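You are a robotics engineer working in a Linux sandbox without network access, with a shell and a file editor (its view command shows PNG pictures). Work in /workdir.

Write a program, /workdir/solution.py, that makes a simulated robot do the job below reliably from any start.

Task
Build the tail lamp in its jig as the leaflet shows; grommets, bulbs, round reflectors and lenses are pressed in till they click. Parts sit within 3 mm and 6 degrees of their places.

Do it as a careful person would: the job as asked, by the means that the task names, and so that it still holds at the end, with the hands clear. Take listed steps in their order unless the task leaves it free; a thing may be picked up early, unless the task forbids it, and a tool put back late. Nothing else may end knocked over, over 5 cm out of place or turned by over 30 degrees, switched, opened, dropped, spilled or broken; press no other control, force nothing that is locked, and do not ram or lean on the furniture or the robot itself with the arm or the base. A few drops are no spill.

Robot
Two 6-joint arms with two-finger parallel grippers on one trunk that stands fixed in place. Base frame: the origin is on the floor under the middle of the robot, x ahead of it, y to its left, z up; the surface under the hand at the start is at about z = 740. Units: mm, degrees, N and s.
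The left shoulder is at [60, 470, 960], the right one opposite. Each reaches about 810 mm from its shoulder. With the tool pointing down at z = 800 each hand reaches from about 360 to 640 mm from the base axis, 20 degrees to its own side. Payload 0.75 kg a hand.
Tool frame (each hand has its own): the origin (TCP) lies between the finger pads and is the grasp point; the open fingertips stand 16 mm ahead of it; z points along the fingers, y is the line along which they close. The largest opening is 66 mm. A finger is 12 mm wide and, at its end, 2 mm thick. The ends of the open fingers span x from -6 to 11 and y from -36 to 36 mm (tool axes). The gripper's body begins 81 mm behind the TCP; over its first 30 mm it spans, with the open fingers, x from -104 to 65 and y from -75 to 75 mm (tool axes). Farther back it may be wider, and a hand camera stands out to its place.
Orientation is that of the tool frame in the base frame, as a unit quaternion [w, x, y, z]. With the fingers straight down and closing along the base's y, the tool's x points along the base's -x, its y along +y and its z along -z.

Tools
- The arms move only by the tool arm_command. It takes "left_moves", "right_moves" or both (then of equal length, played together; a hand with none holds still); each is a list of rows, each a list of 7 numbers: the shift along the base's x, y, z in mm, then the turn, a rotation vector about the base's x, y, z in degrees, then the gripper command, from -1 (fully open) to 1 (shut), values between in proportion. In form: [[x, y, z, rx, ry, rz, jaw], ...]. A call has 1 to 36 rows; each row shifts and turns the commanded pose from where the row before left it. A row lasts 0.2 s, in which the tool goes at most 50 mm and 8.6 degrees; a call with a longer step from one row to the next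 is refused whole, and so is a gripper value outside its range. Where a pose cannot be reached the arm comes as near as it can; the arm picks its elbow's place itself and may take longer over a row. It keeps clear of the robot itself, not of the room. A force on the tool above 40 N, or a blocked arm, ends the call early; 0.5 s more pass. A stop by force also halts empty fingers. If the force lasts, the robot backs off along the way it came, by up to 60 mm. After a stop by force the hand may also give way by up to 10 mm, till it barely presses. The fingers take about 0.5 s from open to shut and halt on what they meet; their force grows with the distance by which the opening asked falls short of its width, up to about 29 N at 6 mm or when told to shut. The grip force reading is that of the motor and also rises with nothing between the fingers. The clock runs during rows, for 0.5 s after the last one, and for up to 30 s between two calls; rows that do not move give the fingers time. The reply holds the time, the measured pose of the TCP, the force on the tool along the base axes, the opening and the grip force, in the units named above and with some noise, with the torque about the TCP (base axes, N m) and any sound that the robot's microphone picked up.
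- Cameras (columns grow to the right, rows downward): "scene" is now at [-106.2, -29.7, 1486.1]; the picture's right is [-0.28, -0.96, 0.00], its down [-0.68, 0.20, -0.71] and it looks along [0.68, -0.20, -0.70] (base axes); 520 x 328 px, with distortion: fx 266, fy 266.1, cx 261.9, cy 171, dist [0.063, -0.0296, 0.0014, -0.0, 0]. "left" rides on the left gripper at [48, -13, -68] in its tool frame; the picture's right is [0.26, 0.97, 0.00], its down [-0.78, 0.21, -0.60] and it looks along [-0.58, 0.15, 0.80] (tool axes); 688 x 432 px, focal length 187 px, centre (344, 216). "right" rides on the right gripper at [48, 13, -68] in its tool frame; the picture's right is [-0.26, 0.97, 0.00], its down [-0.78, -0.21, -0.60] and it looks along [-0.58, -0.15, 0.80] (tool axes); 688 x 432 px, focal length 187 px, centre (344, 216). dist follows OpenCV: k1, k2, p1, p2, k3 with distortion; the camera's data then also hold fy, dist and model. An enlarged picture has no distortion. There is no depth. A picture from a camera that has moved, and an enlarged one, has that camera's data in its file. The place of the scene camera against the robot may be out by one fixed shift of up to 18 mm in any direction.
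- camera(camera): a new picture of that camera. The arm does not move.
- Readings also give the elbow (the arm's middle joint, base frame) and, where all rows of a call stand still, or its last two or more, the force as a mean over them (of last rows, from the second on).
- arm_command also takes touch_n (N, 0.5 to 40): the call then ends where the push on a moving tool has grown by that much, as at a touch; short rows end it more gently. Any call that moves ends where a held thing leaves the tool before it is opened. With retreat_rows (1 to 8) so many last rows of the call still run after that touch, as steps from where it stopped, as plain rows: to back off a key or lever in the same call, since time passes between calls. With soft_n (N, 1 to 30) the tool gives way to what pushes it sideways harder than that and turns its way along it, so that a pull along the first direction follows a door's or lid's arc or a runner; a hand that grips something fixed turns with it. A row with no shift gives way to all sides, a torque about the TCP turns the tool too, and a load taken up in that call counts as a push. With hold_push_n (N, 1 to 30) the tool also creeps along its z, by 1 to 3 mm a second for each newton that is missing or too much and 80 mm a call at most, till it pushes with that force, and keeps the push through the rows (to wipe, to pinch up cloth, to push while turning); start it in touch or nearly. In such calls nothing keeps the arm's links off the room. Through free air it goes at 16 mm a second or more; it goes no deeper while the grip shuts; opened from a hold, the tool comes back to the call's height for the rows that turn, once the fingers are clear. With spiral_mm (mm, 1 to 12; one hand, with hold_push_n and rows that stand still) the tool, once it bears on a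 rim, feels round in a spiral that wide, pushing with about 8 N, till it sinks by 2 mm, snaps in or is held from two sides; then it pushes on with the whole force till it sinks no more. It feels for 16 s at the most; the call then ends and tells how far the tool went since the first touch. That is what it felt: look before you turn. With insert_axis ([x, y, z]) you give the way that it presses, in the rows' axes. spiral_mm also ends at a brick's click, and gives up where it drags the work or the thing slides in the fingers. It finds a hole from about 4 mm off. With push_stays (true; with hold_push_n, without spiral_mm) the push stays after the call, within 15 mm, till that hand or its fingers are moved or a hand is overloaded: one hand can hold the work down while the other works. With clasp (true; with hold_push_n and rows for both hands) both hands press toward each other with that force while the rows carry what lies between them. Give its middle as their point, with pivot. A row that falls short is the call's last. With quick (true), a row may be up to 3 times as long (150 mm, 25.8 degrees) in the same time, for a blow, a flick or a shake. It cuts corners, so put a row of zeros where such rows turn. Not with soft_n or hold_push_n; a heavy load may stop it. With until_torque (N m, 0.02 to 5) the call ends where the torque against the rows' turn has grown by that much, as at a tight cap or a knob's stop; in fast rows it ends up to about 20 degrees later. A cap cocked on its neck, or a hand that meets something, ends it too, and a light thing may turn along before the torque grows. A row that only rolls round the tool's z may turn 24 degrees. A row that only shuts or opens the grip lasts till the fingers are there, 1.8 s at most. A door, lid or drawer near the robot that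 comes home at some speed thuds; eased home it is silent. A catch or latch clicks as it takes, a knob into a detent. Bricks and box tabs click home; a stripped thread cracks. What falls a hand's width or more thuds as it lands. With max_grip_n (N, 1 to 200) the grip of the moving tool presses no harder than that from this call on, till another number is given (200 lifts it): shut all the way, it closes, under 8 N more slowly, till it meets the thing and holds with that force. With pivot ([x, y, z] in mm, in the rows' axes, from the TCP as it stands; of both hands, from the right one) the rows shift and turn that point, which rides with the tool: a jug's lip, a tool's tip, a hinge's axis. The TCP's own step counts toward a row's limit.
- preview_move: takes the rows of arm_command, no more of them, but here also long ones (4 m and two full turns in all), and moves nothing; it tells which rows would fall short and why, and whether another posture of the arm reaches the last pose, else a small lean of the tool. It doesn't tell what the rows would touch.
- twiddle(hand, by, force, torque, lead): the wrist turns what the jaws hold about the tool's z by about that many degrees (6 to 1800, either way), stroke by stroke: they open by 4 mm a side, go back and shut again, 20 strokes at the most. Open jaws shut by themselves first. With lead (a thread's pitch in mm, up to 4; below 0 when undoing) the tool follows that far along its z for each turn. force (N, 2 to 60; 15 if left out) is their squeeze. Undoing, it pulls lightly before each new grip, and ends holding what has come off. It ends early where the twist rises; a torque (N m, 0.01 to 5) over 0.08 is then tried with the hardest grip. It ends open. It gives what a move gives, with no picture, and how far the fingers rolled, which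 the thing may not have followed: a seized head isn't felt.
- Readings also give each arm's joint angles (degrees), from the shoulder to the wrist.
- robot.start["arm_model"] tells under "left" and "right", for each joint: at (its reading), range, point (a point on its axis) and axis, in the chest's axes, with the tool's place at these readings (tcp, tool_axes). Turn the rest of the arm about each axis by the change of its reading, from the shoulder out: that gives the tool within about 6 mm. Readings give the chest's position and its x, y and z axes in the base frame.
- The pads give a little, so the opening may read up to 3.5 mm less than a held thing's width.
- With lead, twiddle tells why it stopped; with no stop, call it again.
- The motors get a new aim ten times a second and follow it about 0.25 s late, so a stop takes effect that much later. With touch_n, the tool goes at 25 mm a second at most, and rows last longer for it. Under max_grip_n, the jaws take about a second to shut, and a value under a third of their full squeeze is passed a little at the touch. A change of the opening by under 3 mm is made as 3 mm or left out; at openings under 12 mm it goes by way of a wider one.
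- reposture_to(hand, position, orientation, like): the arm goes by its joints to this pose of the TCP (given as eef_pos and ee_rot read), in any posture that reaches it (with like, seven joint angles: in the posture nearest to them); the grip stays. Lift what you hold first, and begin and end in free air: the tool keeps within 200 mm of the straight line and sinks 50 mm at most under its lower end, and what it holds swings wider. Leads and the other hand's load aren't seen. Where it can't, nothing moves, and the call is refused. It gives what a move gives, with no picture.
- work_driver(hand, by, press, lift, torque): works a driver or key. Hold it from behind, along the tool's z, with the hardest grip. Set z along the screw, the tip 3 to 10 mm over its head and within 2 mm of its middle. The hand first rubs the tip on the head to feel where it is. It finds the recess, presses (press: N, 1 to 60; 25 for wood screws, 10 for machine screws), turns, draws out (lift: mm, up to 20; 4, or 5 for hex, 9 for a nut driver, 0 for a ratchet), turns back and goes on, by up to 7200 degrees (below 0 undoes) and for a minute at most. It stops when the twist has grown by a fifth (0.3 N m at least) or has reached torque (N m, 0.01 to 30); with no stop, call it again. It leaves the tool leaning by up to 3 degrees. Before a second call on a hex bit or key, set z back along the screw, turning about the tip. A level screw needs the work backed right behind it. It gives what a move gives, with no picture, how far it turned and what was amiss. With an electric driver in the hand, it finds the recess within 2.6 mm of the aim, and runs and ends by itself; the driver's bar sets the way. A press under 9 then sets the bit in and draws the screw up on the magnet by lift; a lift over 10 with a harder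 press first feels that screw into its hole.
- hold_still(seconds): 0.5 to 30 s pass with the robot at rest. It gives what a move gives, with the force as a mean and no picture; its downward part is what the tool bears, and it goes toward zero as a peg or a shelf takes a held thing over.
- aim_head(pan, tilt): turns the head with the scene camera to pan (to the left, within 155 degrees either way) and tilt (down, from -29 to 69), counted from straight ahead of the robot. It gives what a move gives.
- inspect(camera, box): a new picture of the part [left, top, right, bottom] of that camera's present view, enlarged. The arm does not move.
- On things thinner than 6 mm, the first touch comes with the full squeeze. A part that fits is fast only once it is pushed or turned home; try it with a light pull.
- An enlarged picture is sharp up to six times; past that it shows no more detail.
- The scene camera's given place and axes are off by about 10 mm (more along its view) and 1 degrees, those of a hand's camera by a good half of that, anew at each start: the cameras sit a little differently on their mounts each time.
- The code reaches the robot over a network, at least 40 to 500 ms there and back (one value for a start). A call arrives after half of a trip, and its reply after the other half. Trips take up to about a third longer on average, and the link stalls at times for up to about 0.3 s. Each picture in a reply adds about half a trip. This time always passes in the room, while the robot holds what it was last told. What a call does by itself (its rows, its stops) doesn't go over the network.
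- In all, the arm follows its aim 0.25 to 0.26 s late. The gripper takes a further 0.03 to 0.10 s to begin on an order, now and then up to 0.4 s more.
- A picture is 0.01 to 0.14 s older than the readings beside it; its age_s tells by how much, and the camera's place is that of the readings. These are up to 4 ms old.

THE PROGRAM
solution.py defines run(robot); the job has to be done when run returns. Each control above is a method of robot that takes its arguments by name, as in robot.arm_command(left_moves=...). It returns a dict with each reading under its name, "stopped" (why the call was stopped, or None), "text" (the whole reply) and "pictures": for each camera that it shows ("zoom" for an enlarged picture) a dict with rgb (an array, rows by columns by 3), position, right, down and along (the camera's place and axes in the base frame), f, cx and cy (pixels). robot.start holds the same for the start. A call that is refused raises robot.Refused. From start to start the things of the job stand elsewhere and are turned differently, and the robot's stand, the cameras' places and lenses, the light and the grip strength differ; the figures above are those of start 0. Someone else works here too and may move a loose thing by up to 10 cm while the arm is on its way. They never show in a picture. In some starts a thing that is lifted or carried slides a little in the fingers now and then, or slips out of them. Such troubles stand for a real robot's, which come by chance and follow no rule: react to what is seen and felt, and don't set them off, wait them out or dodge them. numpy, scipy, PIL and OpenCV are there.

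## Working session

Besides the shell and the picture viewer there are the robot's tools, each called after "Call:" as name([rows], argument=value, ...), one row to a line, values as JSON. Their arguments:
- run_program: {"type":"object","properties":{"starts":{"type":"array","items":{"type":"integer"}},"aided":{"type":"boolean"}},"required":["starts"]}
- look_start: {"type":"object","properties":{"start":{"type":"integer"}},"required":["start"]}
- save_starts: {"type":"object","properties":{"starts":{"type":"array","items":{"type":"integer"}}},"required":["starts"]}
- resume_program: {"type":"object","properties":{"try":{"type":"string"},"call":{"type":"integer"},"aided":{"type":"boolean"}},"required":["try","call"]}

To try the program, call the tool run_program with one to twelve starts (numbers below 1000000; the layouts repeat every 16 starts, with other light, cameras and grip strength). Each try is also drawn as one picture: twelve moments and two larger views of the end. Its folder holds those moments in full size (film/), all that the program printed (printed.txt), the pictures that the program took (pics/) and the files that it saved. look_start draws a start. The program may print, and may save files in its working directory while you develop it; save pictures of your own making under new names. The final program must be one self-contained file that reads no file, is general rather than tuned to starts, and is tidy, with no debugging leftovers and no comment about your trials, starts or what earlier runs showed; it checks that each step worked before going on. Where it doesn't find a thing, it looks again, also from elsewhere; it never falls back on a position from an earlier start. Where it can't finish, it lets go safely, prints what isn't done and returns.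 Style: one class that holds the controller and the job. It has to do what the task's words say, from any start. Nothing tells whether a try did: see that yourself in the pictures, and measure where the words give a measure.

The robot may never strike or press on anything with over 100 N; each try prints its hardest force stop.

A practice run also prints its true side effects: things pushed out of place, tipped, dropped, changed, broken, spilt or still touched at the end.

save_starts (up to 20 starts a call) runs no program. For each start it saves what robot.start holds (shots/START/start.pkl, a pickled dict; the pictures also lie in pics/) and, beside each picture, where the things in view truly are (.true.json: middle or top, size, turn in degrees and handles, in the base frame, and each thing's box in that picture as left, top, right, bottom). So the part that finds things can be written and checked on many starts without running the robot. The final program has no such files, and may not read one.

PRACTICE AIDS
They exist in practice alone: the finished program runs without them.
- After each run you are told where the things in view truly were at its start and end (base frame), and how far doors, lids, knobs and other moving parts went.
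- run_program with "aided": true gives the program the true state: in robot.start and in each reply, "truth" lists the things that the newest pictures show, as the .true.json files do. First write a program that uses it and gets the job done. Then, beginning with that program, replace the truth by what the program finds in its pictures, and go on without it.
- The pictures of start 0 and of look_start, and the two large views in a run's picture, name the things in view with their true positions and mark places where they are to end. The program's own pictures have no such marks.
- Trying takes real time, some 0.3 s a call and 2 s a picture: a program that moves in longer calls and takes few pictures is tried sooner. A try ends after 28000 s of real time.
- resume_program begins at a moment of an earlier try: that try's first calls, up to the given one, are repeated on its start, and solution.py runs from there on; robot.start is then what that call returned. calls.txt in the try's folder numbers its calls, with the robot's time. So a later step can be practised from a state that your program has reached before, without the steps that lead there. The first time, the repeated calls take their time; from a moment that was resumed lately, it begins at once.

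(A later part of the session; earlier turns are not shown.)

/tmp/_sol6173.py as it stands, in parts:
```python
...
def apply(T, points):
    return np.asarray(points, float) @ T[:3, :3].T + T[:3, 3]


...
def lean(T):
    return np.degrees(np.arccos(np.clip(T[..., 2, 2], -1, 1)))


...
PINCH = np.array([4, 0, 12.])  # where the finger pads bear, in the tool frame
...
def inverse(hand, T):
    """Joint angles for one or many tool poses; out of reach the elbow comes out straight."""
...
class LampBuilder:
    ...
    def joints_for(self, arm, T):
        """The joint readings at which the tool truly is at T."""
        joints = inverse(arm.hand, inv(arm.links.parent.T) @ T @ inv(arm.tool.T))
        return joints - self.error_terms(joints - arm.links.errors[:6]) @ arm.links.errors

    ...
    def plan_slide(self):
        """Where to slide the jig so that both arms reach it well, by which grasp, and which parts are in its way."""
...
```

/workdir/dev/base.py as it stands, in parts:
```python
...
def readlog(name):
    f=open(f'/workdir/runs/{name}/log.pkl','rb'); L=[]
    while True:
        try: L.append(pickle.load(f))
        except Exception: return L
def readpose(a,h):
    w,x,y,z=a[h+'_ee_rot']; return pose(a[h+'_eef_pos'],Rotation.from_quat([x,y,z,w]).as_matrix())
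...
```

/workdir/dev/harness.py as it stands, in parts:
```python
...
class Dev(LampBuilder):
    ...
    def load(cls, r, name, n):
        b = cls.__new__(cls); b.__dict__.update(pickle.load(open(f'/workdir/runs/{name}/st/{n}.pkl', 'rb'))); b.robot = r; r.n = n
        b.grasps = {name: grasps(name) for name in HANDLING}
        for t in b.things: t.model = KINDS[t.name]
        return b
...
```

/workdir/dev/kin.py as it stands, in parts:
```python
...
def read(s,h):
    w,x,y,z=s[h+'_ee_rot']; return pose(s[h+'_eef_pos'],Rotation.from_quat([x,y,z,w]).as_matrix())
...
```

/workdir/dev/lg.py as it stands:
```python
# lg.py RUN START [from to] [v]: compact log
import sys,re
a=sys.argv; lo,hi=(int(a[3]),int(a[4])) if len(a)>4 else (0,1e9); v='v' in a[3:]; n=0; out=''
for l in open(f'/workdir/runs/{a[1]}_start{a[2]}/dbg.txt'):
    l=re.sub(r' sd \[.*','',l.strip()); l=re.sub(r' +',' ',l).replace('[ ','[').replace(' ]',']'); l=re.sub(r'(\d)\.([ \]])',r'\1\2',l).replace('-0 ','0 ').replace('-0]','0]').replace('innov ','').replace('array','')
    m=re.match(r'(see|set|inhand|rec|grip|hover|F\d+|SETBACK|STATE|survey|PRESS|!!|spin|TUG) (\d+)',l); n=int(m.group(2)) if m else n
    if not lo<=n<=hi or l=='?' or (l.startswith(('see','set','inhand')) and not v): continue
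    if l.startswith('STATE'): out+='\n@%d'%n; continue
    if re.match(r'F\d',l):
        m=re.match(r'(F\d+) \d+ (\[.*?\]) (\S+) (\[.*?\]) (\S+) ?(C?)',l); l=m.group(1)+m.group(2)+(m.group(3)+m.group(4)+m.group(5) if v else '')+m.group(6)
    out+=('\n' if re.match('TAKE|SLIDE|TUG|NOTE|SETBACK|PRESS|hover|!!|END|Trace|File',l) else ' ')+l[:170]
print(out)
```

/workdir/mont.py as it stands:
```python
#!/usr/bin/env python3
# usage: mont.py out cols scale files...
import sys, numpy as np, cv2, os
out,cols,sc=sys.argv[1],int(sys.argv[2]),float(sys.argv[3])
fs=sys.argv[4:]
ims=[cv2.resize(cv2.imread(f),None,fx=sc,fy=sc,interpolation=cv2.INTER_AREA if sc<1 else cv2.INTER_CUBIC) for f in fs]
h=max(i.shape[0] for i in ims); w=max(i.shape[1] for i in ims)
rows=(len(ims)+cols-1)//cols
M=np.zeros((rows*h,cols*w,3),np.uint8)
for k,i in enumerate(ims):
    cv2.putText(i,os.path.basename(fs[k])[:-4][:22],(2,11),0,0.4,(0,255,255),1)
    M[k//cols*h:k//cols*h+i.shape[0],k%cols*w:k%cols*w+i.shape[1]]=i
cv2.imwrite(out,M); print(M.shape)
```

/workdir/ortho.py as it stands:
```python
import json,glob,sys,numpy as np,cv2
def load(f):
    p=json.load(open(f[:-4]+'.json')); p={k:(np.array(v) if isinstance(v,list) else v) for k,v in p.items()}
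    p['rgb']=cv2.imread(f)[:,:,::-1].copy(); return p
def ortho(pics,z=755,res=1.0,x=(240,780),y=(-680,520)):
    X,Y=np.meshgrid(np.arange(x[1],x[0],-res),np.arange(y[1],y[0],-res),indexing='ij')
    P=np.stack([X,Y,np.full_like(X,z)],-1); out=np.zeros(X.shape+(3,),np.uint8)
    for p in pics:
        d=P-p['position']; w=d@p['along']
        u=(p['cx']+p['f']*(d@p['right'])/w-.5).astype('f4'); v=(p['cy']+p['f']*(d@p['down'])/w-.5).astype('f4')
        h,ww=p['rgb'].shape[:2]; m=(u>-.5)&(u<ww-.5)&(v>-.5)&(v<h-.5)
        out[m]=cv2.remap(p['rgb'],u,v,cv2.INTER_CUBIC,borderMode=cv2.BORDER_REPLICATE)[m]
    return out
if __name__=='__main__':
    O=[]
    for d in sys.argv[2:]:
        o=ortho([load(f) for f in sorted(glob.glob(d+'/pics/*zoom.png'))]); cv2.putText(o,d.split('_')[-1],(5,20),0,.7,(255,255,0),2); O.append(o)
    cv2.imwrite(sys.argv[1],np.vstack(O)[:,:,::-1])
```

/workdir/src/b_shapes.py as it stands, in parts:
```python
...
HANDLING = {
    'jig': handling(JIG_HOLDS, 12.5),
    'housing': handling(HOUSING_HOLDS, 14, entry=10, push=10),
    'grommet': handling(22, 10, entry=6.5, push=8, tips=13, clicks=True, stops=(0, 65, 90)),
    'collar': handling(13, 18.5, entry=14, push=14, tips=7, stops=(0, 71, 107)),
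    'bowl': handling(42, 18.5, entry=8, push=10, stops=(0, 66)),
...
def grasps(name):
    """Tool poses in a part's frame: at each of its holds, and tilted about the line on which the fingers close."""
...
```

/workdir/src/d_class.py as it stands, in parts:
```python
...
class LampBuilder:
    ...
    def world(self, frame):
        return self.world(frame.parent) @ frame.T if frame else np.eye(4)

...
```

Call:
run_program(starts=[16,17,19,20,27,28,29,30], aided=true)

```text
start 16: the program ran to its end; ended at 394 s after 247 calls; force stops 0; side effects: none; picture: runs/024_start16/film.png
truly, at the start (base frame, mm): lamp jig middle [422.0, -130.0, 756.0], turned 174.0 degrees; lamp housing middle [520.0, 169.0, 764.0], turned -89.0 degrees; reflector bowl middle [589.0, -327.0, 762.0], turned 82.0 degrees; reflector bowl middle [555.0, -394.0, 762.0], turned -90.0 degrees; reflector bowl middle [555.0, -466.0, 762.0], turned -90.0 degrees; reflector bowl middle [487.0, -624.0, 753.0], turned -118.0 degrees; steel collar middle [372.0, -364.0, 761.0], turned 92.0 degrees; steel collar middle [344.0, -451.0, 761.0], turned 167.0 degrees; steel collar middle [627.0, -503.0, 749.0], turned 110.0 degrees; amber bulb middle [316.0, -500.0, 770.0], turned -118.0 degrees; white bulb middle [501.0, -425.0, 770.0], turned -114.0 degrees; white bulb middle [345.0, -408.0, 770.0], turned 80.0 degrees; amber bulb middle [447.0, -558.0, 770.0], turned -76.0 degrees; amber lens middle [412.0, 87.0, 767.0], turned -89.0 degrees; red lens middle [410.0, 217.0, 767.0], turned -89.0 degrees; amber lens middle [327.0, 86.0, 767.0], turned -89.0 degrees
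truly, at the end (base frame, mm): lamp jig middle [391.0, -64.0, 756.0], turned 179.0 degrees; lamp housing middle [391.0, -65.0, 777.0], turned 179.0 degrees; reflector bowl middle [589.0, -327.0, 762.0], turned 82.0 degrees; reflector bowl middle [555.0, -394.0, 762.0], turned -90.0 degrees; reflector bowl middle [555.0, -466.0, 762.0], turned -90.0 degrees; reflector bowl middle [487.0, -624.0, 753.0], turned -118.0 degrees; steel collar middle [344.0, -451.0, 761.0], turned 167.0 degrees; steel collar middle [627.0, -503.0, 749.0], turned 110.0 degrees; amber bulb middle [316.0, -500.0, 770.0], turned -118.0 degrees; white bulb middle [501.0, -425.0, 770.0], turned -114.0 degrees; white bulb middle [345.0, -408.0, 770.0], turned 80.0 degrees; amber bulb middle [447.0, -558.0, 770.0], turned -76.0 degrees; amber lens middle [483.0, -76.0, 803.0], turned 179.0 degrees; red lens middle [410.0, 217.0, 767.0], turned -89.0 degrees; amber lens middle [299.0, -74.0, 803.0], turned 179.0 degrees; round reflector middle [361.0, -17.0, 776.0], turned 93.0 degrees

start 17: the program ran to its end; ended at 384 s after 249 calls; force stops 0; side effects: none; picture: runs/024_start17/film.png
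truly, at the start (base frame, mm): lamp jig middle [580.0, -30.0, 756.0], turned -90.0 degrees; lamp housing middle [628.0, 277.0, 764.0], turned -88.0 degrees; reflector bowl middle [512.0, -459.0, 762.0], turned -104.0 degrees; reflector bowl middle [720.0, -263.0, 757.0], turned -156.0 degrees; reflector bowl middle [728.0, -379.0, 758.0], turned -160.0 degrees; reflector bowl middle [650.0, -489.0, 753.0], turned -179.0 degrees; steel collar middle [433.0, -276.0, 761.0], turned 147.0 degrees; steel collar middle [548.0, -268.0, 761.0], turned -103.0 degrees; steel collar middle [456.0, -464.0, 761.0], turned -157.0 degrees; amber bulb middle [421.0, -446.0, 770.0], turned -97.0 degrees; white bulb middle [619.0, -273.0, 770.0], turned 76.0 degrees; white bulb middle [497.0, -294.0, 770.0], turned -38.0 degrees; amber bulb middle [633.0, -435.0, 770.0], turned -36.0 degrees; amber lens middle [521.0, 193.0, 767.0], turned -88.0 degrees; red lens middle [517.0, 323.0, 767.0], turned -88.0 degrees; amber lens middle [436.0, 190.0, 767.0], turned -88.0 degrees
truly, at the end (base frame, mm): lamp jig middle [432.0, -26.0, 756.0], turned -93.0 degrees; lamp housing middle [433.0, -26.0, 777.0], turned -92.0 degrees; reflector bowl middle [512.0, -459.0, 762.0], turned -104.0 degrees; reflector bowl middle [720.0, -263.0, 757.0], turned -156.0 degrees; reflector bowl middle [728.0, -379.0, 758.0], turned -160.0 degrees; reflector bowl middle [650.0, -489.0, 753.0], turned -179.0 degrees; steel collar middle [433.0, -276.0, 761.0], turned 147.0 degrees; steel collar middle [456.0, -464.0, 761.0], turned -157.0 degrees; amber bulb middle [421.0, -446.0, 770.0], turned -97.0 degrees; white bulb middle [619.0, -273.0, 770.0], turned 76.0 degrees; white bulb middle [497.0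, -294.0, 770.0], turned -38.0 degrees; amber bulb middle [633.0, -435.0, 770.0], turned -36.0 degrees; amber lens middle [439.0, -118.0, 803.0], turned -92.0 degrees; red lens middle [517.0, 323.0, 767.0], turned -88.0 degrees; amber lens middle [446.0, 66.0, 803.0], turned 88.0 degrees; round reflector middle [384.0, -54.0, 776.0], turned 124.0 degrees

start 19: the program ran to its end; ended at 503 s after 292 calls; force stops 0; side effects: none; picture: runs/024_start19/film.png
truly, at the start (base frame, mm): lamp jig middle [480.0, -30.0, 756.0], turned -90.0 degrees; lamp housing middle [581.0, 319.0, 764.0], turned 91.0 degrees; reflector bowl middle [592.0, -224.0, 762.0], turned 7.0 degrees; reflector bowl middle [418.0, -278.0, 762.0], turned 74.0 degrees; reflector bowl middle [597.0, -363.0, 762.0], turned 129.0 degrees; reflector bowl middle [555.0, -438.0, 762.0], turned -90.0 degrees; steel collar middle [342.0, -250.0, 762.0], turned -90.0 degrees; steel collar middle [367.0, -370.0, 761.0], turned -22.0 degrees; steel collar middle [340.0, -479.0, 752.0], turned 58.0 degrees; amber bulb middle [354.0, -161.0, 750.0], turned -46.0 degrees; white bulb middle [515.0, -392.0, 759.0], turned -100.0 degrees; white bulb middle [452.0, -335.0, 770.0], turned 58.0 degrees; amber bulb middle [527.0, -505.0, 761.0], turned 144.0 degrees; amber lens middle [418.0, 190.0, 767.0], turned -90.0 degrees; red lens middle [430.0, 374.0, 767.0], turned 88.0 degrees; amber lens middle [331.0, 227.0, 767.0], turned -180.0 degrees
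truly, at the end (base frame, mm): lamp jig middle [332.0, -20.0, 756.0], turned -95.0 degrees; lamp housing middle [333.0, -19.0, 777.0], turned -95.0 degrees; reflector bowl middle [418.0, -278.0, 762.0], turned 74.0 degrees; reflector bowl middle [597.0, -363.0, 762.0], turned 129.0 degrees; reflector bowl middle [555.0, -438.0, 762.0], turned -90.0 degrees; steel collar middle [342.0, -250.0, 762.0], turned -90.0 degrees; steel collar middle [367.0, -370.0, 761.0], turned -22.0 degrees; steel collar middle [340.0, -479.0, 752.0], turned 58.0 degrees; amber bulb middle [445.0, -225.0, 759.0], turned -180.0 degrees; white bulb middle [515.0, -392.0, 759.0], turned -100.0 degrees; white bulb middle [452.0, -335.0, 770.0], turned 58.0 degrees; amber bulb middle [527.0, -505.0, 761.0], turned 144.0 degrees; amber lens middle [335.0, -112.0, 803.0], turned -95.0 degrees; red lens middle [430.0, 374.0, 767.0], turned 88.0 degrees; amber lens middle [351.0, 71.0, 803.0], turned -95.0 degrees; round reflector middle [282.0, -45.0, 776.0], turned -44.0 degrees

start 20: the program ran to its end; ended at 300 s after 149 calls; force stops 0; side effects: none; picture: runs/024_start20/film.png
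truly, at the start (base frame, mm): lamp jig middle [571.0, -12.0, 756.0], turned -14.0 degrees; lamp housing middle [633.0, 269.0, 764.0], turned -89.0 degrees; reflector bowl middle [706.0, -182.0, 757.0], turned -164.0 degrees; reflector bowl middle [720.0, -313.0, 757.0], turned 124.0 degrees; reflector bowl middle [655.0, -366.0, 762.0], turned -90.0 degrees; reflector bowl middle [654.0, -530.0, 753.0], turned -148.0 degrees; steel collar middle [401.0, -296.0, 761.0], turned 10.0 degrees; steel collar middle [438.0, -304.0, 761.0], turned -64.0 degrees; steel collar middle [400.0, -488.0, 749.0], turned -176.0 degrees; amber bulb middle [494.0, -203.0, 770.0], turned -56.0 degrees; white bulb middle [522.0, -300.0, 770.0], turned 3.0 degrees; white bulb middle [407.0, -379.0, 770.0], turned 103.0 degrees; amber bulb middle [550.0, -446.0, 770.0], turned -104.0 degrees; amber lens middle [524.0, 187.0, 767.0], turned -89.0 degrees; red lens middle [522.0, 317.0, 767.0], turned -89.0 degrees; amber lens middle [439.0, 186.0, 767.0], turned -89.0 degrees
truly, at the end (base frame, mm): lamp jig middle [571.0, -12.0, 756.0], turned -14.0 degrees; lamp housing middle [633.0, 269.0, 764.0], turned -89.0 degrees; reflector bowl middle [706.0, -182.0, 757.0], turned -164.0 degrees; reflector bowl middle [720.0, -313.0, 757.0], turned 124.0 degrees; reflector bowl middle [655.0, -366.0, 762.0], turned -90.0 degrees; reflector bowl middle [654.0, -530.0, 753.0], turned -148.0 degrees; steel collar middle [401.0, -296.0, 761.0], turned 10.0 degrees; steel collar middle [438.0, -304.0, 761.0], turned -64.0 degrees; steel collar middle [400.0, -488.0, 749.0], turned -176.0 degrees; amber bulb middle [494.0, -203.0, 770.0], turned -56.0 degrees; white bulb middle [522.0,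 -300.0, 770.0], turned 3.0 degrees; white bulb middle [407.0, -379.0, 770.0], turned 103.0 degrees; amber bulb middle [550.0, -446.0, 770.0], turned -104.0 degrees; amber lens middle [524.0, 187.0, 767.0], turned -89.0 degrees; red lens middle [522.0, 317.0, 767.0], turned -89.0 degrees; amber lens middle [439.0, 186.0, 767.0], turned -89.0 degrees
Trying again: the fingers did not get round the jig.
Trying again: the fingers did not get round the jig.
Trying again: the fingers did not get round the jig.
Trying again: the fingers did not get round the jig.
Trying again: the fingers did not get round the jig.
Trying again: the fingers did not get round the jig.
Traceback (most recent call last):
  File "solution.py", line 2003, in advance
    try: super().advance()
         ~~~~~~~~~~~~~~~^^
  File "solution.py", line 1935, in advance
    if self.robot.clock > TMAX or getattr(self, 'setbacks', 0) > SMAX: raise Quit()
                                                                       ^^^^^^^^^^^^
<run_path>.Quit

During handling of the above exception, another exception occurred:

Traceback (most recent call last):
  File "solution.py", line 1994, in run
    try: main(r)
         ~~~~^^^
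  File "solution.py", line 2011, in main
    try: b.build()
         ~~~~~~~^^
  File "solution.py", line 1876, in build
    if not self.persist(self.advance, lambda: sum(bool(seat.part) for seat in self.seats) > count, 12):
           ~~~~~~~~~~~~^^^^^^^^^^^^^^^^^^^^^^^^^^^^^^^^^^^^^^^^^^^^^^^^^^^^^^^^^^^^^^^^^^^^^^^^^^^^^^^
  File "solution.py", line 1839, in persist
    step()
    ~~~~^^
  File "solution.py", line 2005, in advance
    if self.last.part.name=='amber lens': lenses(self.robot)
       ^^^^^^^^^
AttributeError: 'X' object has no attribute 'last'

start 27: the program ran to its end; ended at 259 s after 140 calls; force stops 0; side effects: none; picture: runs/024_start27/film.png
truly, at the start (base frame, mm): lamp jig middle [544.0, -31.0, 756.0], turned 171.0 degrees; lamp housing middle [672.0, 287.0, 764.0], turned 101.0 degrees; reflector bowl middle [463.0, -164.0, 758.0], turned -144.0 degrees; reflector bowl middle [724.0, -292.0, 753.0], turned 143.0 degrees; reflector bowl middle [655.0, -366.0, 762.0], turned -90.0 degrees; reflector bowl middle [555.0, -502.0, 753.0], turned -96.0 degrees; steel collar middle [467.0, -271.0, 761.0], turned -36.0 degrees; steel collar middle [417.0, -306.0, 761.0], turned -105.0 degrees; steel collar middle [387.0, -420.0, 752.0], turned -33.0 degrees; amber bulb middle [523.0, -230.0, 770.0], turned -94.0 degrees; white bulb middle [634.0, -283.0, 770.0], turned 157.0 degrees; white bulb middle [611.0, -362.0, 770.0], turned 176.0 degrees; amber bulb middle [652.0, -514.0, 761.0], turned 72.0 degrees; amber lens middle [515.0, 193.0, 767.0], turned -88.0 degrees; red lens middle [510.0, 323.0, 767.0], turned -88.0 degrees; amber lens middle [430.0, 190.0, 767.0], turned -88.0 degrees
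truly, at the end (base frame, mm): lamp jig middle [544.0, -31.0, 756.0], turned 171.0 degrees; lamp housing middle [672.0, 287.0, 764.0], turned 101.0 degrees; reflector bowl middle [463.0, -164.0, 758.0], turned -144.0 degrees; reflector bowl middle [724.0, -292.0, 753.0], turned 143.0 degrees; reflector bowl middle [655.0, -366.0, 762.0], turned -90.0 degrees; reflector bowl middle [555.0, -502.0, 753.0], turned -96.0 degrees; white bulb middle [634.0, -283.0, 770.0], turned 157.0 degrees; white bulb middle [611.0, -362.0, 770.0], turned 176.0 degrees; amber bulb middle [652.0, -514.0, 761.0], turned 72.0 degrees; amber lens middle [515.0, 193.0, 767.0], turned -88.0 degrees; red lens middle [510.0, 323.0, 767.0], turned -88.0 degrees; amber lens middle [430.0, 190.0, 767.0], turned -88.0 degrees; round reflector middle [502.0, 462.0, 749.0], turned -101.0 degrees; round reflector middle [439.0, 431.0, 749.0], turned 17.0 degrees; rubber grommet middle [636.0, -219.0, 757.0], turned -16.0 degrees; bulb parts board middle [550.0, -330.0, 752.0], turned -90.0 degrees
Trying again: the fingers did not get round the jig.
Trying again: the fingers did not get round the jig.
Trying again: the fingers did not get round the jig.
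Trying again: the fingers did not get round the jig.
Trying again: the fingers did not get round the jig.
Trying again: the fingers did not get round the jig.
Traceback (most recent call last):
  File "solution.py", line 2003, in advance
    try: super().advance()
         ~~~~~~~~~~~~~~~^^
  File "solution.py", line 1935, in advance
    if self.robot.clock > TMAX or getattr(self, 'setbacks', 0) > SMAX: raise Quit()
                                                                       ^^^^^^^^^^^^
<run_path>.Quit

During handling of the above exception, another exception occurred:

Traceback (most recent call last):
  File "solution.py", line 1994, in run
    try: main(r)
         ~~~~^^^
  File "solution.py", line 2011, in main
    try: b.build()
         ~~~~~~~^^
  File "solution.py", line 1876, in build
    if not self.persist(self.advance, lambda: sum(bool(seat.part) for seat in self.seats) > count, 12):
           ~~~~~~~~~~~~^^^^^^^^^^^^^^^^^^^^^^^^^^^^^^^^^^^^^^^^^^^^^^^^^^^^^^^^^^^^^^^^^^^^^^^^^^^^^^^
  File "solution.py", line 1839, in persist
    step()
    ~~~~^^
  File "solution.py", line 2005, in advance
    if self.last.part.name=='amber lens': lenses(self.robot)
       ^^^^^^^^^
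AttributeError: 'X' object has no attribute 'last'

start 28: the program ran to its end; ended at 567 s after 376 calls; force stops 0; side effects: none; picture: runs/024_start28/film.png
truly, at the start (base frame, mm): lamp jig middle [453.0, -97.0, 756.0], turned -168.0 degrees; lamp housing middle [602.0, 269.0, 764.0], turned -8.0 degrees; reflector bowl middle [555.0, -272.0, 762.0], turned -90.0 degrees; reflector bowl middle [628.0, -342.0, 758.0], turned 22.0 degrees; reflector bowl middle [622.0, -413.0, 753.0], turned 92.0 degrees; reflector bowl middle [579.0, -483.0, 762.0], turned 173.0 degrees; steel collar middle [436.0, -342.0, 761.0], turned -152.0 degrees; steel collar middle [369.0, -336.0, 761.0], turned 58.0 degrees; steel collar middle [282.0, -491.0, 747.0], turned -111.0 degrees; amber bulb middle [369.0, -438.0, 770.0], turned -160.0 degrees; white bulb middle [537.0, -366.0, 770.0], turned 170.0 degrees; white bulb middle [312.0, -366.0, 770.0], turned -159.0 degrees; amber bulb middle [501.0, -518.0, 770.0], turned 116.0 degrees; amber lens middle [418.0, 149.0, 767.0], turned -97.0 degrees; red lens middle [434.0, 278.0, 767.0], turned -97.0 degrees; amber lens middle [334.0, 159.0, 767.0], turned -97.0 degrees
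truly, at the end (base frame, mm): lamp jig middle [397.0, -24.0, 756.0], turned 178.0 degrees; lamp housing middle [397.0, -24.0, 777.0], turned 178.0 degrees; reflector bowl middle [555.0, -272.0, 762.0], turned -90.0 degrees; reflector bowl middle [628.0, -342.0, 758.0], turned 22.0 degrees; reflector bowl middle [622.0, -413.0, 753.0], turned 92.0 degrees; reflector bowl middle [579.0, -483.0, 762.0], turned 173.0 degrees; steel collar middle [436.0, -342.0, 761.0], turned -152.0 degrees; steel collar middle [369.0, -336.0, 761.0], turned 58.0 degrees; steel collar middle [282.0, -491.0, 747.0], turned -111.0 degrees; amber bulb middle [369.0, -438.0, 770.0], turned -160.0 degrees; white bulb middle [537.0, -366.0, 770.0], turned 170.0 degrees; white bulb middle [312.0, -366.0, 770.0], turned -159.0 degrees; amber bulb middle [501.0, -518.0, 770.0], turned 116.0 degrees; amber lens middle [488.0, -38.0, 803.0], turned -2.0 degrees; red lens middle [434.0, 278.0, 767.0], turned -97.0 degrees; amber lens middle [305.0, -31.0, 803.0], turned -2.0 degrees
Trying again: the amber lens is not home.
Trying again: the amber lens has turned in the fingers.

start 29: the program ran to its end; ended at 476 s after 263 calls; force stops 0; side effects: none; picture: runs/024_start29/film.png
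truly, at the start (base frame, mm): lamp jig middle [525.0, -84.0, 756.0], turned 177.0 degrees; lamp housing middle [587.0, 254.0, 764.0], turned -92.0 degrees; reflector bowl middle [555.0, -222.0, 762.0], turned -90.0 degrees; reflector bowl middle [555.0, -294.0, 762.0], turned -90.0 degrees; reflector bowl middle [555.0, -366.0, 762.0], turned -90.0 degrees; reflector bowl middle [555.0, -533.0, 753.0], turned 133.0 degrees; steel collar middle [311.0, -367.0, 761.0], turned -118.0 degrees; steel collar middle [472.0, -258.0, 761.0], turned 66.0 degrees; steel collar middle [385.0, -480.0, 752.0], turned -176.0 degrees; amber bulb middle [369.0, -207.0, 759.0], turned -172.0 degrees; white bulb middle [392.0, -353.0, 770.0], turned 158.0 degrees; white bulb middle [445.0, -347.0, 770.0], turned -15.0 degrees; amber bulb middle [498.0, -448.0, 770.0], turned 34.0 degrees; amber lens middle [418.0, 190.0, 767.0], turned -90.0 degrees; red lens middle [418.0, 320.0, 767.0], turned -90.0 degrees; amber lens middle [333.0, 190.0, 767.0], turned -90.0 degrees
truly, at the end (base frame, mm): lamp jig middle [424.0, -22.0, 756.0], turned 155.0 degrees; lamp housing middle [423.0, -22.0, 777.0], turned 155.0 degrees; reflector bowl middle [555.0, -222.0, 762.0], turned -90.0 degrees; reflector bowl middle [555.0, -294.0, 762.0], turned -90.0 degrees; reflector bowl middle [555.0, -366.0, 762.0], turned -90.0 degrees; steel collar middle [311.0, -367.0, 761.0], turned -118.0 degrees; steel collar middle [472.0, -258.0, 761.0], turned 66.0 degrees; steel collar middle [385.0, -480.0, 752.0], turned -176.0 degrees; amber bulb middle [369.0, -207.0, 759.0], turned -172.0 degrees; white bulb middle [392.0, -353.0, 770.0], turned 158.0 degrees; white bulb middle [445.0, -347.0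, 770.0], turned -15.0 degrees; amber lens middle [336.0, 8.0, 803.0], turned 155.0 degrees; red lens middle [418.0, 320.0, 767.0], turned -90.0 degrees; amber lens middle [502.0, -70.0, 803.0], turned -25.0 degrees; round reflector middle [416.0, 34.0, 776.0], turned -176.0 degrees; round reflector middle [471.0, 9.0, 776.0], turned -177.0 degrees

start 30: the program ran to its end; ended at 487 s after 277 calls; force stops 0; side effects: none; picture: runs/024_start30/film.png
truly, at the start (base frame, mm): lamp jig middle [490.0, -106.0, 756.0], turned 13.0 degrees; lamp housing middle [596.0, 168.0, 764.0], turned -91.0 degrees; reflector bowl middle [605.0, -322.0, 762.0], turned -90.0 degrees; reflector bowl middle [605.0, -394.0, 762.0], turned -90.0 degrees; reflector bowl middle [582.0, -474.0, 762.0], turned -84.0 degrees; reflector bowl middle [623.0, -625.0, 753.0], turned 123.0 degrees; steel collar middle [503.0, -438.0, 761.0], turned -144.0 degrees; steel collar middle [454.0, -384.0, 761.0], turned 149.0 degrees; steel collar middle [338.0, -379.0, 752.0], turned 68.0 degrees; amber bulb middle [443.0, -297.0, 770.0], turned -50.0 degrees; white bulb middle [664.0, -434.0, 761.0], turned 44.0 degrees; white bulb middle [500.0, -351.0, 770.0], turned 169.0 degrees; amber bulb middle [555.0, -615.0, 761.0], turned -2.0 degrees; amber lens middle [484.0, 90.0, 767.0], turned -91.0 degrees; red lens middle [453.0, 264.0, 767.0], turned 174.0 degrees; amber lens middle [399.0, 92.0, 767.0], turned -91.0 degrees
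truly, at the end (base frame, mm): lamp jig middle [427.0, -71.0, 756.0], turned -6.0 degrees; lamp housing middle [426.0, -70.0, 777.0], turned -6.0 degrees; reflector bowl middle [605.0, -322.0, 762.0], turned -90.0 degrees; reflector bowl middle [605.0, -394.0, 762.0], turned -90.0 degrees; reflector bowl middle [582.0, -474.0, 762.0], turned -84.0 degrees; amber bulb middle [443.0, -297.0, 770.0], turned -50.0 degrees; white bulb middle [664.0, -434.0, 761.0], turned 44.0 degrees; white bulb middle [500.0, -351.0, 770.0], turned 169.0 degrees; amber lens middle [336.0, -50.0, 803.0], turned 174.0 degrees; red lens middle [453.0, 264.0, 767.0], turned 174.0 degrees; amber lens middle [519.0, -70.0, 803.0], turned 174.0 degrees; round reflector middle [451.0, -121.0, 776.0], turned -52.0 degrees; round reflector middle [391.0, -114.0, 776.0], turned -129.0 degrees; rubber grommet middle [669.0, -381.0, 748.0], turned -113.0 degrees; rubber grommet middle [540.0, -346.0, 757.0], turned 172.0 degrees; rubber grommet middle [371.0, -298.0, 757.0], turned -43.0 degrees
Trying again: the fingers did not get round the housing.
```

```bash
cd /workdir && cat > l.sh <<'EOF'
#!/bin/bash
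cd /workdir; python3 dev/lg.py "$@" | sed -E 's/(F[0-9]+)\[-?[0-9.]+ -?[0-9.]+ (-?[0-9.]+)\]( |C|$)/\1:\2\3/g; s/np.float64//g'
EOF
chmod +x l.sh; for s in 16 17 19 28 29 30; do echo "== $s"; grep -E '^(survey|SLID|DONE|SETBACK|PRESS|TUG|!!)' runs/024_start$s/dbg.txt | sed -E 's/ +/ /g; s/ t=.*//' | tr '\n' ';'; echo; done; ./l.sh 024 20 20 60 v | cut -c1-900; ./l.sh 024 27 20 60 v | cut -c1-900
```

```text
== 16
survey 11 missing [];SLIDE right [ 418.4 -140.7] 174 -> [388.4 -80.7] -180;SLID [388.8 -75. ] 180;DONE housing tries 1;DONE reflector tries 1 C;DONE reflector tries 1 C;PRESS 178 [ 0.2 -0.4 -0.5] 0.2;DONE amber lens tries 1 C;PRESS 235 [ 0.7 0.2 -0.3] 1.1;DONE amber lens tries 3 C;
== 17
survey 11 missing ['grommet', 'bowl'];SLIDE right [590. -36.9] -91 -> [440. -36.9] -91;SLID [441.6 -32. ] -93;DONE housing tries 1;DONE reflector tries 1 C;DONE reflector tries 1 C;PRESS 194 [-0.1 -0.4 -0.1] 0.9;DONE amber lens tries 1 C;PRESS 233 [ 0. -1.2 0.4] 0.4;DONE amber lens tries 1 C;
== 19
survey 11 missing ['white bulb'];SLIDE right [491.9 -33. ] -91 -> [341.9 -33. ] -91;SLID [342.9 -21.3] -96;DONE housing tries 1;DONE reflector tries 1 C;DONE reflector tries 1 C;PRESS 240 [ 0.2 -0.2 -0. ] 0.4;DONE amber lens tries 1 C;PRESS 277 [-0.1 -0.4 -0.7] 1.3;DONE amber lens tries 1 C;
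== 28
survey 11 missing [];SLIDE right [ 452.7 -108.7] -167 -> [392.7 -33.7] -179;SLID [394.3 -35.6] 178;DONE housing tries 1;DONE reflector tries 1 C;DONE reflector tries 1 C;PRESS 179 [ 0.3 0.2 -0.3] 0.4;DONE amber lens tries 1 C;PRESS 250 [-0.1 3.6 1.3] 8.3;PRESS 267 [ 2.8 -1.3 -15.1] 9.8;SETBACK 284 the amber lens is not home;survey 294 missing [];SETBACK 310 the amber lens has turned in the fingers;survey 329 missing [];PRESS 361 [0.8 0.1 0.2] 0.9;DONE amber lens tries 2 C;
== 29
survey 11 missing ['grommet'];SLIDE right [518.2 -93. ] 177 -> [413.2 -33. ] 153;SLID [413.7 -29.1] 155;DONE housing tries 1;DONE reflector tries 1 C;DONE reflector tries 1 C;PRESS 208 [ 0.1 -0.5 -2.2] 0.7;DONE amber lens tries 1 C;PRESS 247 [ 1. -0.2 0.4] 1.4;DONE amber lens tries 1 C;
== 30
survey 11 missing [];SLIDE right [ 482.3 -100.4] 13 -> [422.3 -70.4] -11;SLID [423.1 -65.3] -6;SETBACK 71 the fingers did not get round the housing;survey 81 missing [];DONE housing tries 1;PRESS 141 [0. 0.1 2.2] 0.2;DONE reflector tries 1 C;PRESS 183 [ 0.1 -0. 2.4] 0.1;DONE reflector tries 1 C;PRESS 221 [-0.1 -0.3 -0.5] 0.2;DONE amber lens tries 1 C;PRESS 262 [0.6 0.1 0.7] 0.9;DONE amber lens tries 2 C;
 see 21 housing sc 0.67 [-0.2 -0.7 -1 0.1 0 0] see 21 jig sc 0.66 [-1.6 0.1 0.9 -0.3 0.1 -0.2] see 23 jig sc 0.79 [0 -0.1 0.5 0.1 0.1 0] see 23 housing sc 0.67 [0 0 -0.3 0.2 -0.1 0] see 26 fingers sc 0.68 [-9.1 1.1 10.5 -0.2 0.2 0] see 27 jig sc 0.62 [-4.8 -4.4 -7.9 -2.1 -1.7 4.3] see 27 housing sc 0.29 [0.1 -0.7 -3.2 -0.4 -0.5 0] see 29 fingers sc 0.87 [0.3 0.3 -0.7 0.5 0 0.6] see 30 bulb tray sc 0.52 [3.5 -1.4 -0.7 -0.4 -0.3 -0.1] see 30 jig sc 0.22 [0 -0.1 -1.1 -0.1 0 -0.1] see 32 housing sc 0.42 [2.3 2.5 -0.7 -0.5 0.1 -0.5] see 32 jig sc 0.66 [0.7 -0.2 1.2 -0.1 -0.2 0.3] see 34 bulb tray sc 0.60 [1.2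 -1.5 0.7 0.2 -0.4 -0.1] see 36 jig sc 0.65 [-1.1 0.7 -1 0 0.1 0.2] see 36 lens tray sc 0.58 [-0.8 0.5 -3.6 -0.6 0.2 0.3]
@36
SLIDE left [578.7 -0.1] -14 -> [458.7 14.9] -2 see 40 jig sc 0.75 [0.2 -1.5 0 0.2 -0.2 0.1] see 40 jig sc 0.75 [0.2 -1.4 0 0.2 -0.1 0.2] set 43 3 [1.9 -1 0.2] set 47 4 [2.9 -2 6]
SETBACK 47 the fingers did not get round the jig survey 57 missing []
@57
SLIDE left [578.6 -0.4] -14 -> [458.6 14.6] -2 see 60 jig sc 0.75 [-0.1 -0.5 0 0.3 -0.1 0] see 60 jig sc 0.75 [0 -0.5 -0.1 0.2 0 0]
 see 21 housing sc 0.66 [-2 1.2 -1.4 0.2 -0.1 -0.2] see 21 bulb tray sc 0.22 [-4.9 1.9 -6.6 0.5 -0.4 -0.4] see 23 jig sc 0.79 [-0.2 -0.5 0.5 -0.3 -0.1 0.1] see 23 housing sc 0.66 [-0.3 0 -1.1 0.1 -0.1 0.3] see 26 fingers sc 0.83 [3.6 2.1 -9.7 -0.2 0.1 0] see 27 jig sc 0.73 [-1.7 10.5 -7 2.4 -1.4 -1] see 27 housing sc 0.41 [0.5 2 -1 0.5 0.1 0.3] see 29 fingers sc 0.86 [-0.4 0 0.9 0.4 -0.2 0.4] see 30 bulb tray sc 0.67 [1.5 -1.3 -1.9 -0.7 0.1 0] see 30 jig sc 0.07 [0.6 0.3 -1.2 0.1 0.2 0.1] see 32 jig sc 0.81 [-0.4 -1.2 0.8 -0.3 0.1 0] see 32 housing sc 0.45 [0.4 0.2 1.1 0.4 0 -0.1] see 34 bulb tray sc 0.68 [-0.1 0.6 -0.4 0.3 -0.2 0.1] see 36 jig sc 0.74 [0.5 0.4 -0.3 0.2 -0.1 0] see 36 lens tray sc 0.66 [0.3 -0.1 -0.3 0.1 -0.1 0]
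@36
SLIDE right [542.8 -38.9] 172 -> [467.8 -8.9] 166 see 38 jig sc 0.82 [-0.6 -0.9 0.4 0.3 0.1 -0.1] see 38 jig sc 0.81 [-0.6 -0.9 0.3 0.2 0.1 -0.1] set 39 1 [0.4 -0.9 -0.5] set 43 4 [2.7 1.2 3.8]
SETBACK 43 the fingers did not get round the jig survey 53 missing []
@53
SLIDE right [543 -38.5] 172 -> [468 -8.5] 166 see 55 jig sc 0.80 [-0.2 -0.3 0 0.2 0 0] see 55 jig sc 0.80 [-0.2 -0.3 -0.1 0.2 0 0] set 58 3 [-1.8 -0.3 -1.7]
```

```bash
cd /workdir && cat dev/calls.py && cat > /tmp/q.py <<'EOF'
exec(open('dev/base.py').read())
def st(run,n):
    b=LampBuilder.__new__(LampBuilder); b.__dict__.update(pickle.load(open(f'runs/{run}/st/{n}.pkl','rb'))); b.grasps={n:grasps(n) for n in HANDLING}; return b
for run,n,r in (('024_start20',36,range(40,49)),('024_start27',36,range(38,45))):
    b=st(run,n); p=b.plan_slide(); T=b.world(b.jig)@p.grasp; h=p.arm.hand
    print(apply(p.grasp,PINCH),p.width,'slant',180-lean(T),inverse(h,T),p.arm.links.errors)
    L=readlog(run)
    for i in r:
        a=L[i][2]
        if h+'_eef_pos' in a: print(i,inverse(h,readpose(a,h)).round(1),a[h+'_ft_force'],a[h+'_opening'],[k for k in a if 'reach' in k])
    print('want',b.joints_for(p.arm,T))
EOF
python3 /tmp/q.py; ./l.sh 024 30 58 72 v | cut -c1-700;  ./l.sh 024 28 190 312 | cut -c1-500
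```

```text
exec(open('dev/base.py').read())
np.set_printoptions(precision=1)
L=readlog(f'{sys.argv[1]}_start{sys.argv[2]}')
for i in range(int(sys.argv[3]),int(sys.argv[4])+1):
    n,k,a=L[i]
    if n!='arm_command': print(i,n); continue
    h='left' if 'left_moves' in k else 'right'; R=np.array(k[h+'_moves'])
    print(i,h[0],'t%.1f'%a['clock'],len(R),R[:,:3].sum(0),'jaw %.0f'%((1-R[-1,6])*33),k.get('max_grip_n',''),'->',np.array(a[h+'_eef_pos']),'F',np.round(a[h+'_ft_force']),'op',a[h+'_opening'],a[h+'_gripper_force'],a['stopped'] or '',a.get('heard',''))
    if len(sys.argv)>5: print(R[:,:6].cumsum(0).round().astype(int).tolist(),a[h+'_joint angles'])
[-22.     4.    18.72] 52 slant 37.45377984491515 [-49.14  61.93  52.43  33.89  38.56 123.36] [-2.13  0.17 -0.21  6.56 -2.3   0.34  0.37  0.03  0.03 -0.04]
41 [-46.7  59.2  53.3  26.2  41.2 124.6] [-4.8, 6.6, 2.1] 61.0 []
42 [-46.7  59.1  53.4  26.2  41.4 124.4] [1.3, -0.9, -1.0] 61.0 []
43 [-46.8  59.1  53.4  26.3  41.5 124.3] [0.5, -0.9, -3.1] 61.0 []
44 [-46.8  61.3  52.5  27.8  40.2 122.7] [-5.5, 5.6, 3.3] 61.0 []
45 [-46.9  61.3  52.5  28.   40.2 122.8] [4.2, -4.0, 6.9] 61.2 []
46 [-46.9  61.3  52.6  28.   40.2 122.6] [5.2, -5.3, 5.6] 61.0 []
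47 [-46.9  61.4  52.2  27.8  40.7 122.9] [1.4, 1.3, 4.5] 60.6 []
48 [-46.8  58.8  52.4  25.4  43.4 125.4] [5.7, -6.3, -2.0] 61.0 []
want [-46.74  61.31  53.24  27.39  40.36 122.99]
[22.    4.   18.46] 52 slant 29.9707414615238 [  51.7    60.74   51.64  -31.51   55.89 -104.7 ] [-0.08 -0.21  0.32  1.28 -2.56 -1.86  0.09  0.05  0.01  0.07]
39 [  51.6   58.9   51.2  -32.4   59.7 -103.9] [-5.8, -7.6, 2.4] 60.6 []
40 [  51.6   61.4   50.1  -33.5   58.5 -102.2] [-5.1, -7.0, 3.4] 60.6 []
41 [  51.6   61.3   50.3  -33.4   58.2 -102.5] [-4.5, -6.7, 5.1] 60.8 []
42 [  51.6   61.6   49.5  -32.9   58.9 -103.5] [-4.9, -7.5, 4.8] 60.6 []
43 [  51.6   61.5   49.8  -33.3   58.6 -102.9] [4.6, 4.4, 6.7] 60.4 []
44 [  51.6   59.1   50.   -32.    61.2 -104.5] [0.6, 1.6, -2.3] 60.6 []
want [  51.59   61.38   50.57  -32.68   58.56 -103.19]
 see 60 jig sc 0.75 [1.9 1.1 -0.3 0.1 -0.2 5] SLID [423.1 -65.3] -6
@60
@60 EXAM housing [594 162 764] lean 0 cost 1.7 left see 63 jig sc 0.65 [-0.3 -0.7 1.1 -0.3 0.1 0] see 63 bulb tray sc 0.56 [-1.3 -0.5 -0.4 -0.1 0 0] see 63 housing sc 0.60 [-0.2 0.2 1.1 0 0.2 0.1] see 63 housing sc 0.63 [-0.4 0.3 1.5 0.6 0.2 0.1] e[-2.2 -6.6 0] yaw 88/89 tilt 0/0
TAKE housing left w56 cost 1.7 gtilt 30 slant 30 seat [0 0] stop None see 65 housing sc 0.65 [-0.4 0.2 0.8 0.3 0 0] see 65 housing sc 0.66 [-0.4 0.3 0.9 0.5 -0.1 0] set 67 2 [1.4 0.4 -0.6] set 71 4 [5.2 -1 10.3]
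SETBACK 71 the fingers did not get round the housing
 DONE amber lens tries 1 C t=316 [0 0 0] e[-1.3 -0.3 -1] yaw 177/178 tilt 0/0
NOTE [([418.0, 149.0, 767.0], -97.0), ([305.0, -30.0, 803.0], -2.0)] housing yaw [177.0]
@192 EXAM amber lens [417 148 766] lean 0 cost 2.0 left e[0.5 -0.8 -3.8] yaw 83/83 tilt 0/0
TAKE amber lens left w58 cost 2.1 gtilt 38 slant 38 seat [-92 0] stop None grip 203 56.8 32.9
hover 210 [0.7 0.6 10.7] F3:8 F5:8 F8:6.9
hover 215 [-0.6 -0.3 10.8] F3:6.2 F5:6.4 F8:6.7
hover 225 [2.9 -1.4 15.3] F3:7.2 F5:7.4 F8:7
hover 230 [-1.1 -1.5 10.3] F3:6.1 F5:6.3 F8:6
hover 240 [-1 2.2 7.3] F3:7 F5:5.8 F8:4.3 F10:4.2
PRESS 250 [-0.1 3.6 1.3] 8.3 F4:831.1 F10:831.2 F16:831 F22:830.6 F26:830.4 F30:830.4 F34:830.2 slant 22 left
PRESS 267 [2.8 -1.3 -15.1] 9.8 F4:832.9 F10:832.7 F16:832.5 F22:832.5 F26:832.3 F30:832.2 F34:832.1 slant 21 left
NOTE [([490.0, -13.0, 804.0], 174.0), ([305.0, -30.0, 803.0], -2.0)] housing yaw [177.0]
SETBACK 284 the amber lens is not home survey 294 missing []
@294 EXAM amber lens [493 -35 775] lean 14 cost inf right e[-2.7 -8.5 -27.6] yaw 172/174 tilt 14/13
TAKE amber lens left w56 cost 3.7 gtilt 38 slant 36 seat [-92 0] stop None grip 307 54.8 33.6
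NOTE [([484.0, -36.0, 853.0], 179.0), ([305.0, -30.0, 803.0], -2.0)] housing yaw [177.0]
SETBACK 310 the amber lens has turned in the fingers
```

```bash
cd /workdir && ls runs/024_start28/o | sed -n '/^0205/,/^0312/p' | tr '\n' ' '; R=runs/024_start; python3 mont.py /tmp/m.png 3 0.9 ${R}20/o/0040_jig.jpg ${R}27/o/0038_jig.jpg ${R}30/o/0065_housing.jpg ${R}28/o/0208_housing.jpg ${R}28/o/0208_amberlens.jpg ${R}28/o/0250_amberlensW.jpg; ./l.sh 024 28 200 250 v | cut -c1-800
```

```text
 set 202 3 [0.2 0.6 -0.9] grip 203 56.8 32.9 see 206 amber lens sc 0.67 [0.4 2.5 2.6 -0.9 -0.2 0.7] see 206 amber lens sc 0.67 [0.5 2.4 2.5 -1 -0.3 0.9] see 206 housing sc 0.80 [0 -0.2 0.2 -0.1 -0.1 -0.1] see 206 housing sc 0.80 [0 -0.3 0.3 -0.2 -0.2 -0.2] inhand 206 [0.3 2.5 2.4 -0.8 -0.1 0.6] set 208 2 [1.9 0.8 3.1] see 209 amber lens sc 0.66 [-0.1 0.3 0.1 0 0.3 -0.2] see 209 amber lens sc 0.66 [-0.9 1 0.5 0.7 1.1 -1] see 209 housing sc 0.80 [0 -0.1 -0.1 0 -0.2 -0.1] see 209 housing sc 0.79 [0 -0.4 0.2 -0.2 -0.4 -0.3] inhand 209 [0 0.2 0 0 0.2 -0.1] set 210 1 [0.7 0.6 0.7]
hover 210 [0.7 0.6 10.7] F3[0.9 1.1 8]1.2[-8 7 6]56.8 F5[1 1.2 8]1.5[1 -4 7]56.8 F8[1.4 3.3 6.9]2.5[4 -8 8]56.8 set 215 2 [-0.6 -0.3 0.8]
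hover 215 [-0.6 -0.3 10.8] F3[0.8 2.2 6.2]1.1[-6 5 8]56.8 F5[1.1 2.1 6.4]1.3[-4 4 10]56.8 F8[1.2 2 6.7]2.5[-6 2 12]56.8 set 220 2 [-0.6 1.5 -3] see 221 amber lens sc 0.66 [0.4 -2 -0.2 -4.5 -0.4 0.6] see 221 amber lens sc 0.66 [0.3 -1.9 -0.1 -4.5 -0.2 0.5] see 221 housing sc 0.78 [0 -0.2 0.4 0 -0.1 -0.1] see 221 housing sc 0.79 [0.1 -0.2 0.4 0 -0.2 -0.1] inhand 221 [0.1 -0.3 -0.2 -4.3 -0.2 0.3] set 225 4 [1.9 -1.4 5.3]
hover 225 [2.9 -1.4 15.3] F3[3 0.5 7.2]3.3[5 -2 10]56.8 F5[2.9 1.6 7.4]3.4[-5 4 5]56.8 F8[3.3 2.4 7]3.3[-3 2 9]56.8 set 230 2 [-0.2 -0.7 0.3]
hover 230 [-1.1 -1.5 10.3] F3[-0.2 0.1 6.1]3.6[-4 2 4]56.8 F5[0 0.4 6.3]3.7[6 -7 6]56.8 F8[0.3 2.3 6]4.5[-5 1 8]56.8 set 235 2 [0 0.9 -4.3] see 236 amber lens sc 0.70 [-0.5 -2.3 -0.1 -5.7 1.1 -0.8] see 236 amber lens sc 0.73 [-0.2 -2.3 -0.1 -5.7 0.6 -0.3] see 236 housing sc 0.78 [-0.2 -0.3 0.3 -0.1 -0.1 0] see 236 housing sc 0.79 [-0.3 -0.3 0.3 0 -0.1 0] inhand 236 [-0.1 -0.4 -0.2 -5.6 0.7 -0.4] set 240 4 [-1.1 0.7 -2.7]
hover 240 [-1 2.2 7.3] F3[-0.6 2.2 7]0.2[-3 3 7]56.8 F5[-0.2 3.1 5.8]0.7[5 -5 10]56.8 F8[0 4.5 4.3]1.5[-5 2 9]56.8 F10[0 5.8 4.2]2.2[4 -8 7]56.8 see 246 amber lens sc 0.80 [0 -2.7 -0.2 -6.2 0.1 -0.6] see 246 amber lens sc 0.78 [-0.1 -2.7 -0.2 -6.4 0.2 -0.7] see 246 housing sc 0.82 [0.1 0.1 0.2 0 0 0] see 246 housing sc 0.82 [0.1 0 0.2 -0.1 0 0] inhand 246 [0 -0.5 -0.2 -6 0.1 -0.6] see 250 housing sc 0.81 [0.1 -0.4 -0.2 -0.1 -0.1 0] see 250 housing sc 0.81 [0.2 -0.4 -0.2 -0.1 -0.2 -0.1] see 250 amber lens sc 0.78 [-0.1 -3.9 1.6 4.4 1.2 0.9] see 250 amber lens sc 0.93 [0.2 -3.7 1.4 8.3 -0.2 -0.7]
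PRESS 250 [-0.1 3.6 1.3] 8.3[ WARN:0@0.036] global loadsave.cpp:275 findDecoder imread_('runs/024_start28/o/0208_housing.jpg'): can't open/read file: check file path/integrity
Traceback (most recent call last):
  File "/workdir/mont.py", line 6, in <module>
    ims=[cv2.resize(cv2.imread(f),None,fx=sc,fy=sc,interpolation=cv2.INTER_AREA if sc<1 else cv2.INTER_CUBIC) for f in fs]
         ~~~~~~~~~~^^^^^^^^^^^^^^^^^^^^^^^^^^^^^^^^^^^^^^^^^^^^^^^^^^^^^^^^^^^^^^^^^^^^^^^^^^^^^^^^^^^^^^^^^^
cv2.error: OpenCV(4.12.0) /io/opencv/modules/imgproc/src/resize.cpp:4208: error: (-215:Assertion failed) !ssize.empty() in function 'resize'
```

View /tmp/m.png

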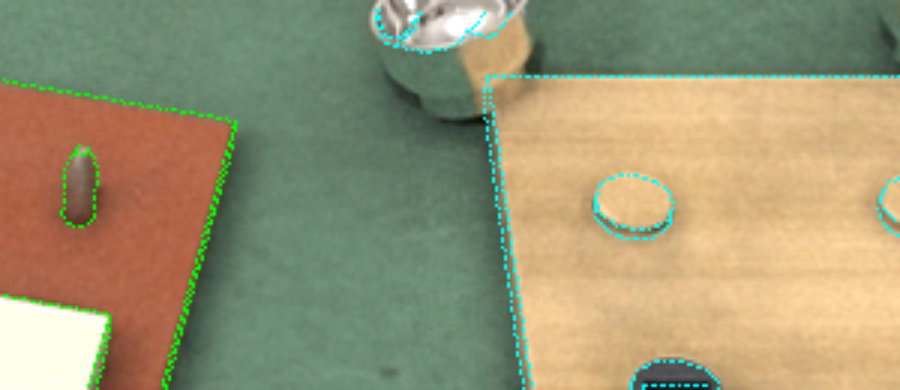

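```bash
cd /workdir && R=runs/024_start; python3 mont.py /tmp/m.png 3 0.9 ${R}20/o/0040_jig.jpg ${R}27/o/0038_jig.jpg ${R}30/o/0065_housing.jpg ${R}28/o/0209_housing.jpg ${R}28/o/0209_amberlens.jpg ${R}28/o/0250_amberlensW.jpg
```

```text
(778, 1857, 3)
```

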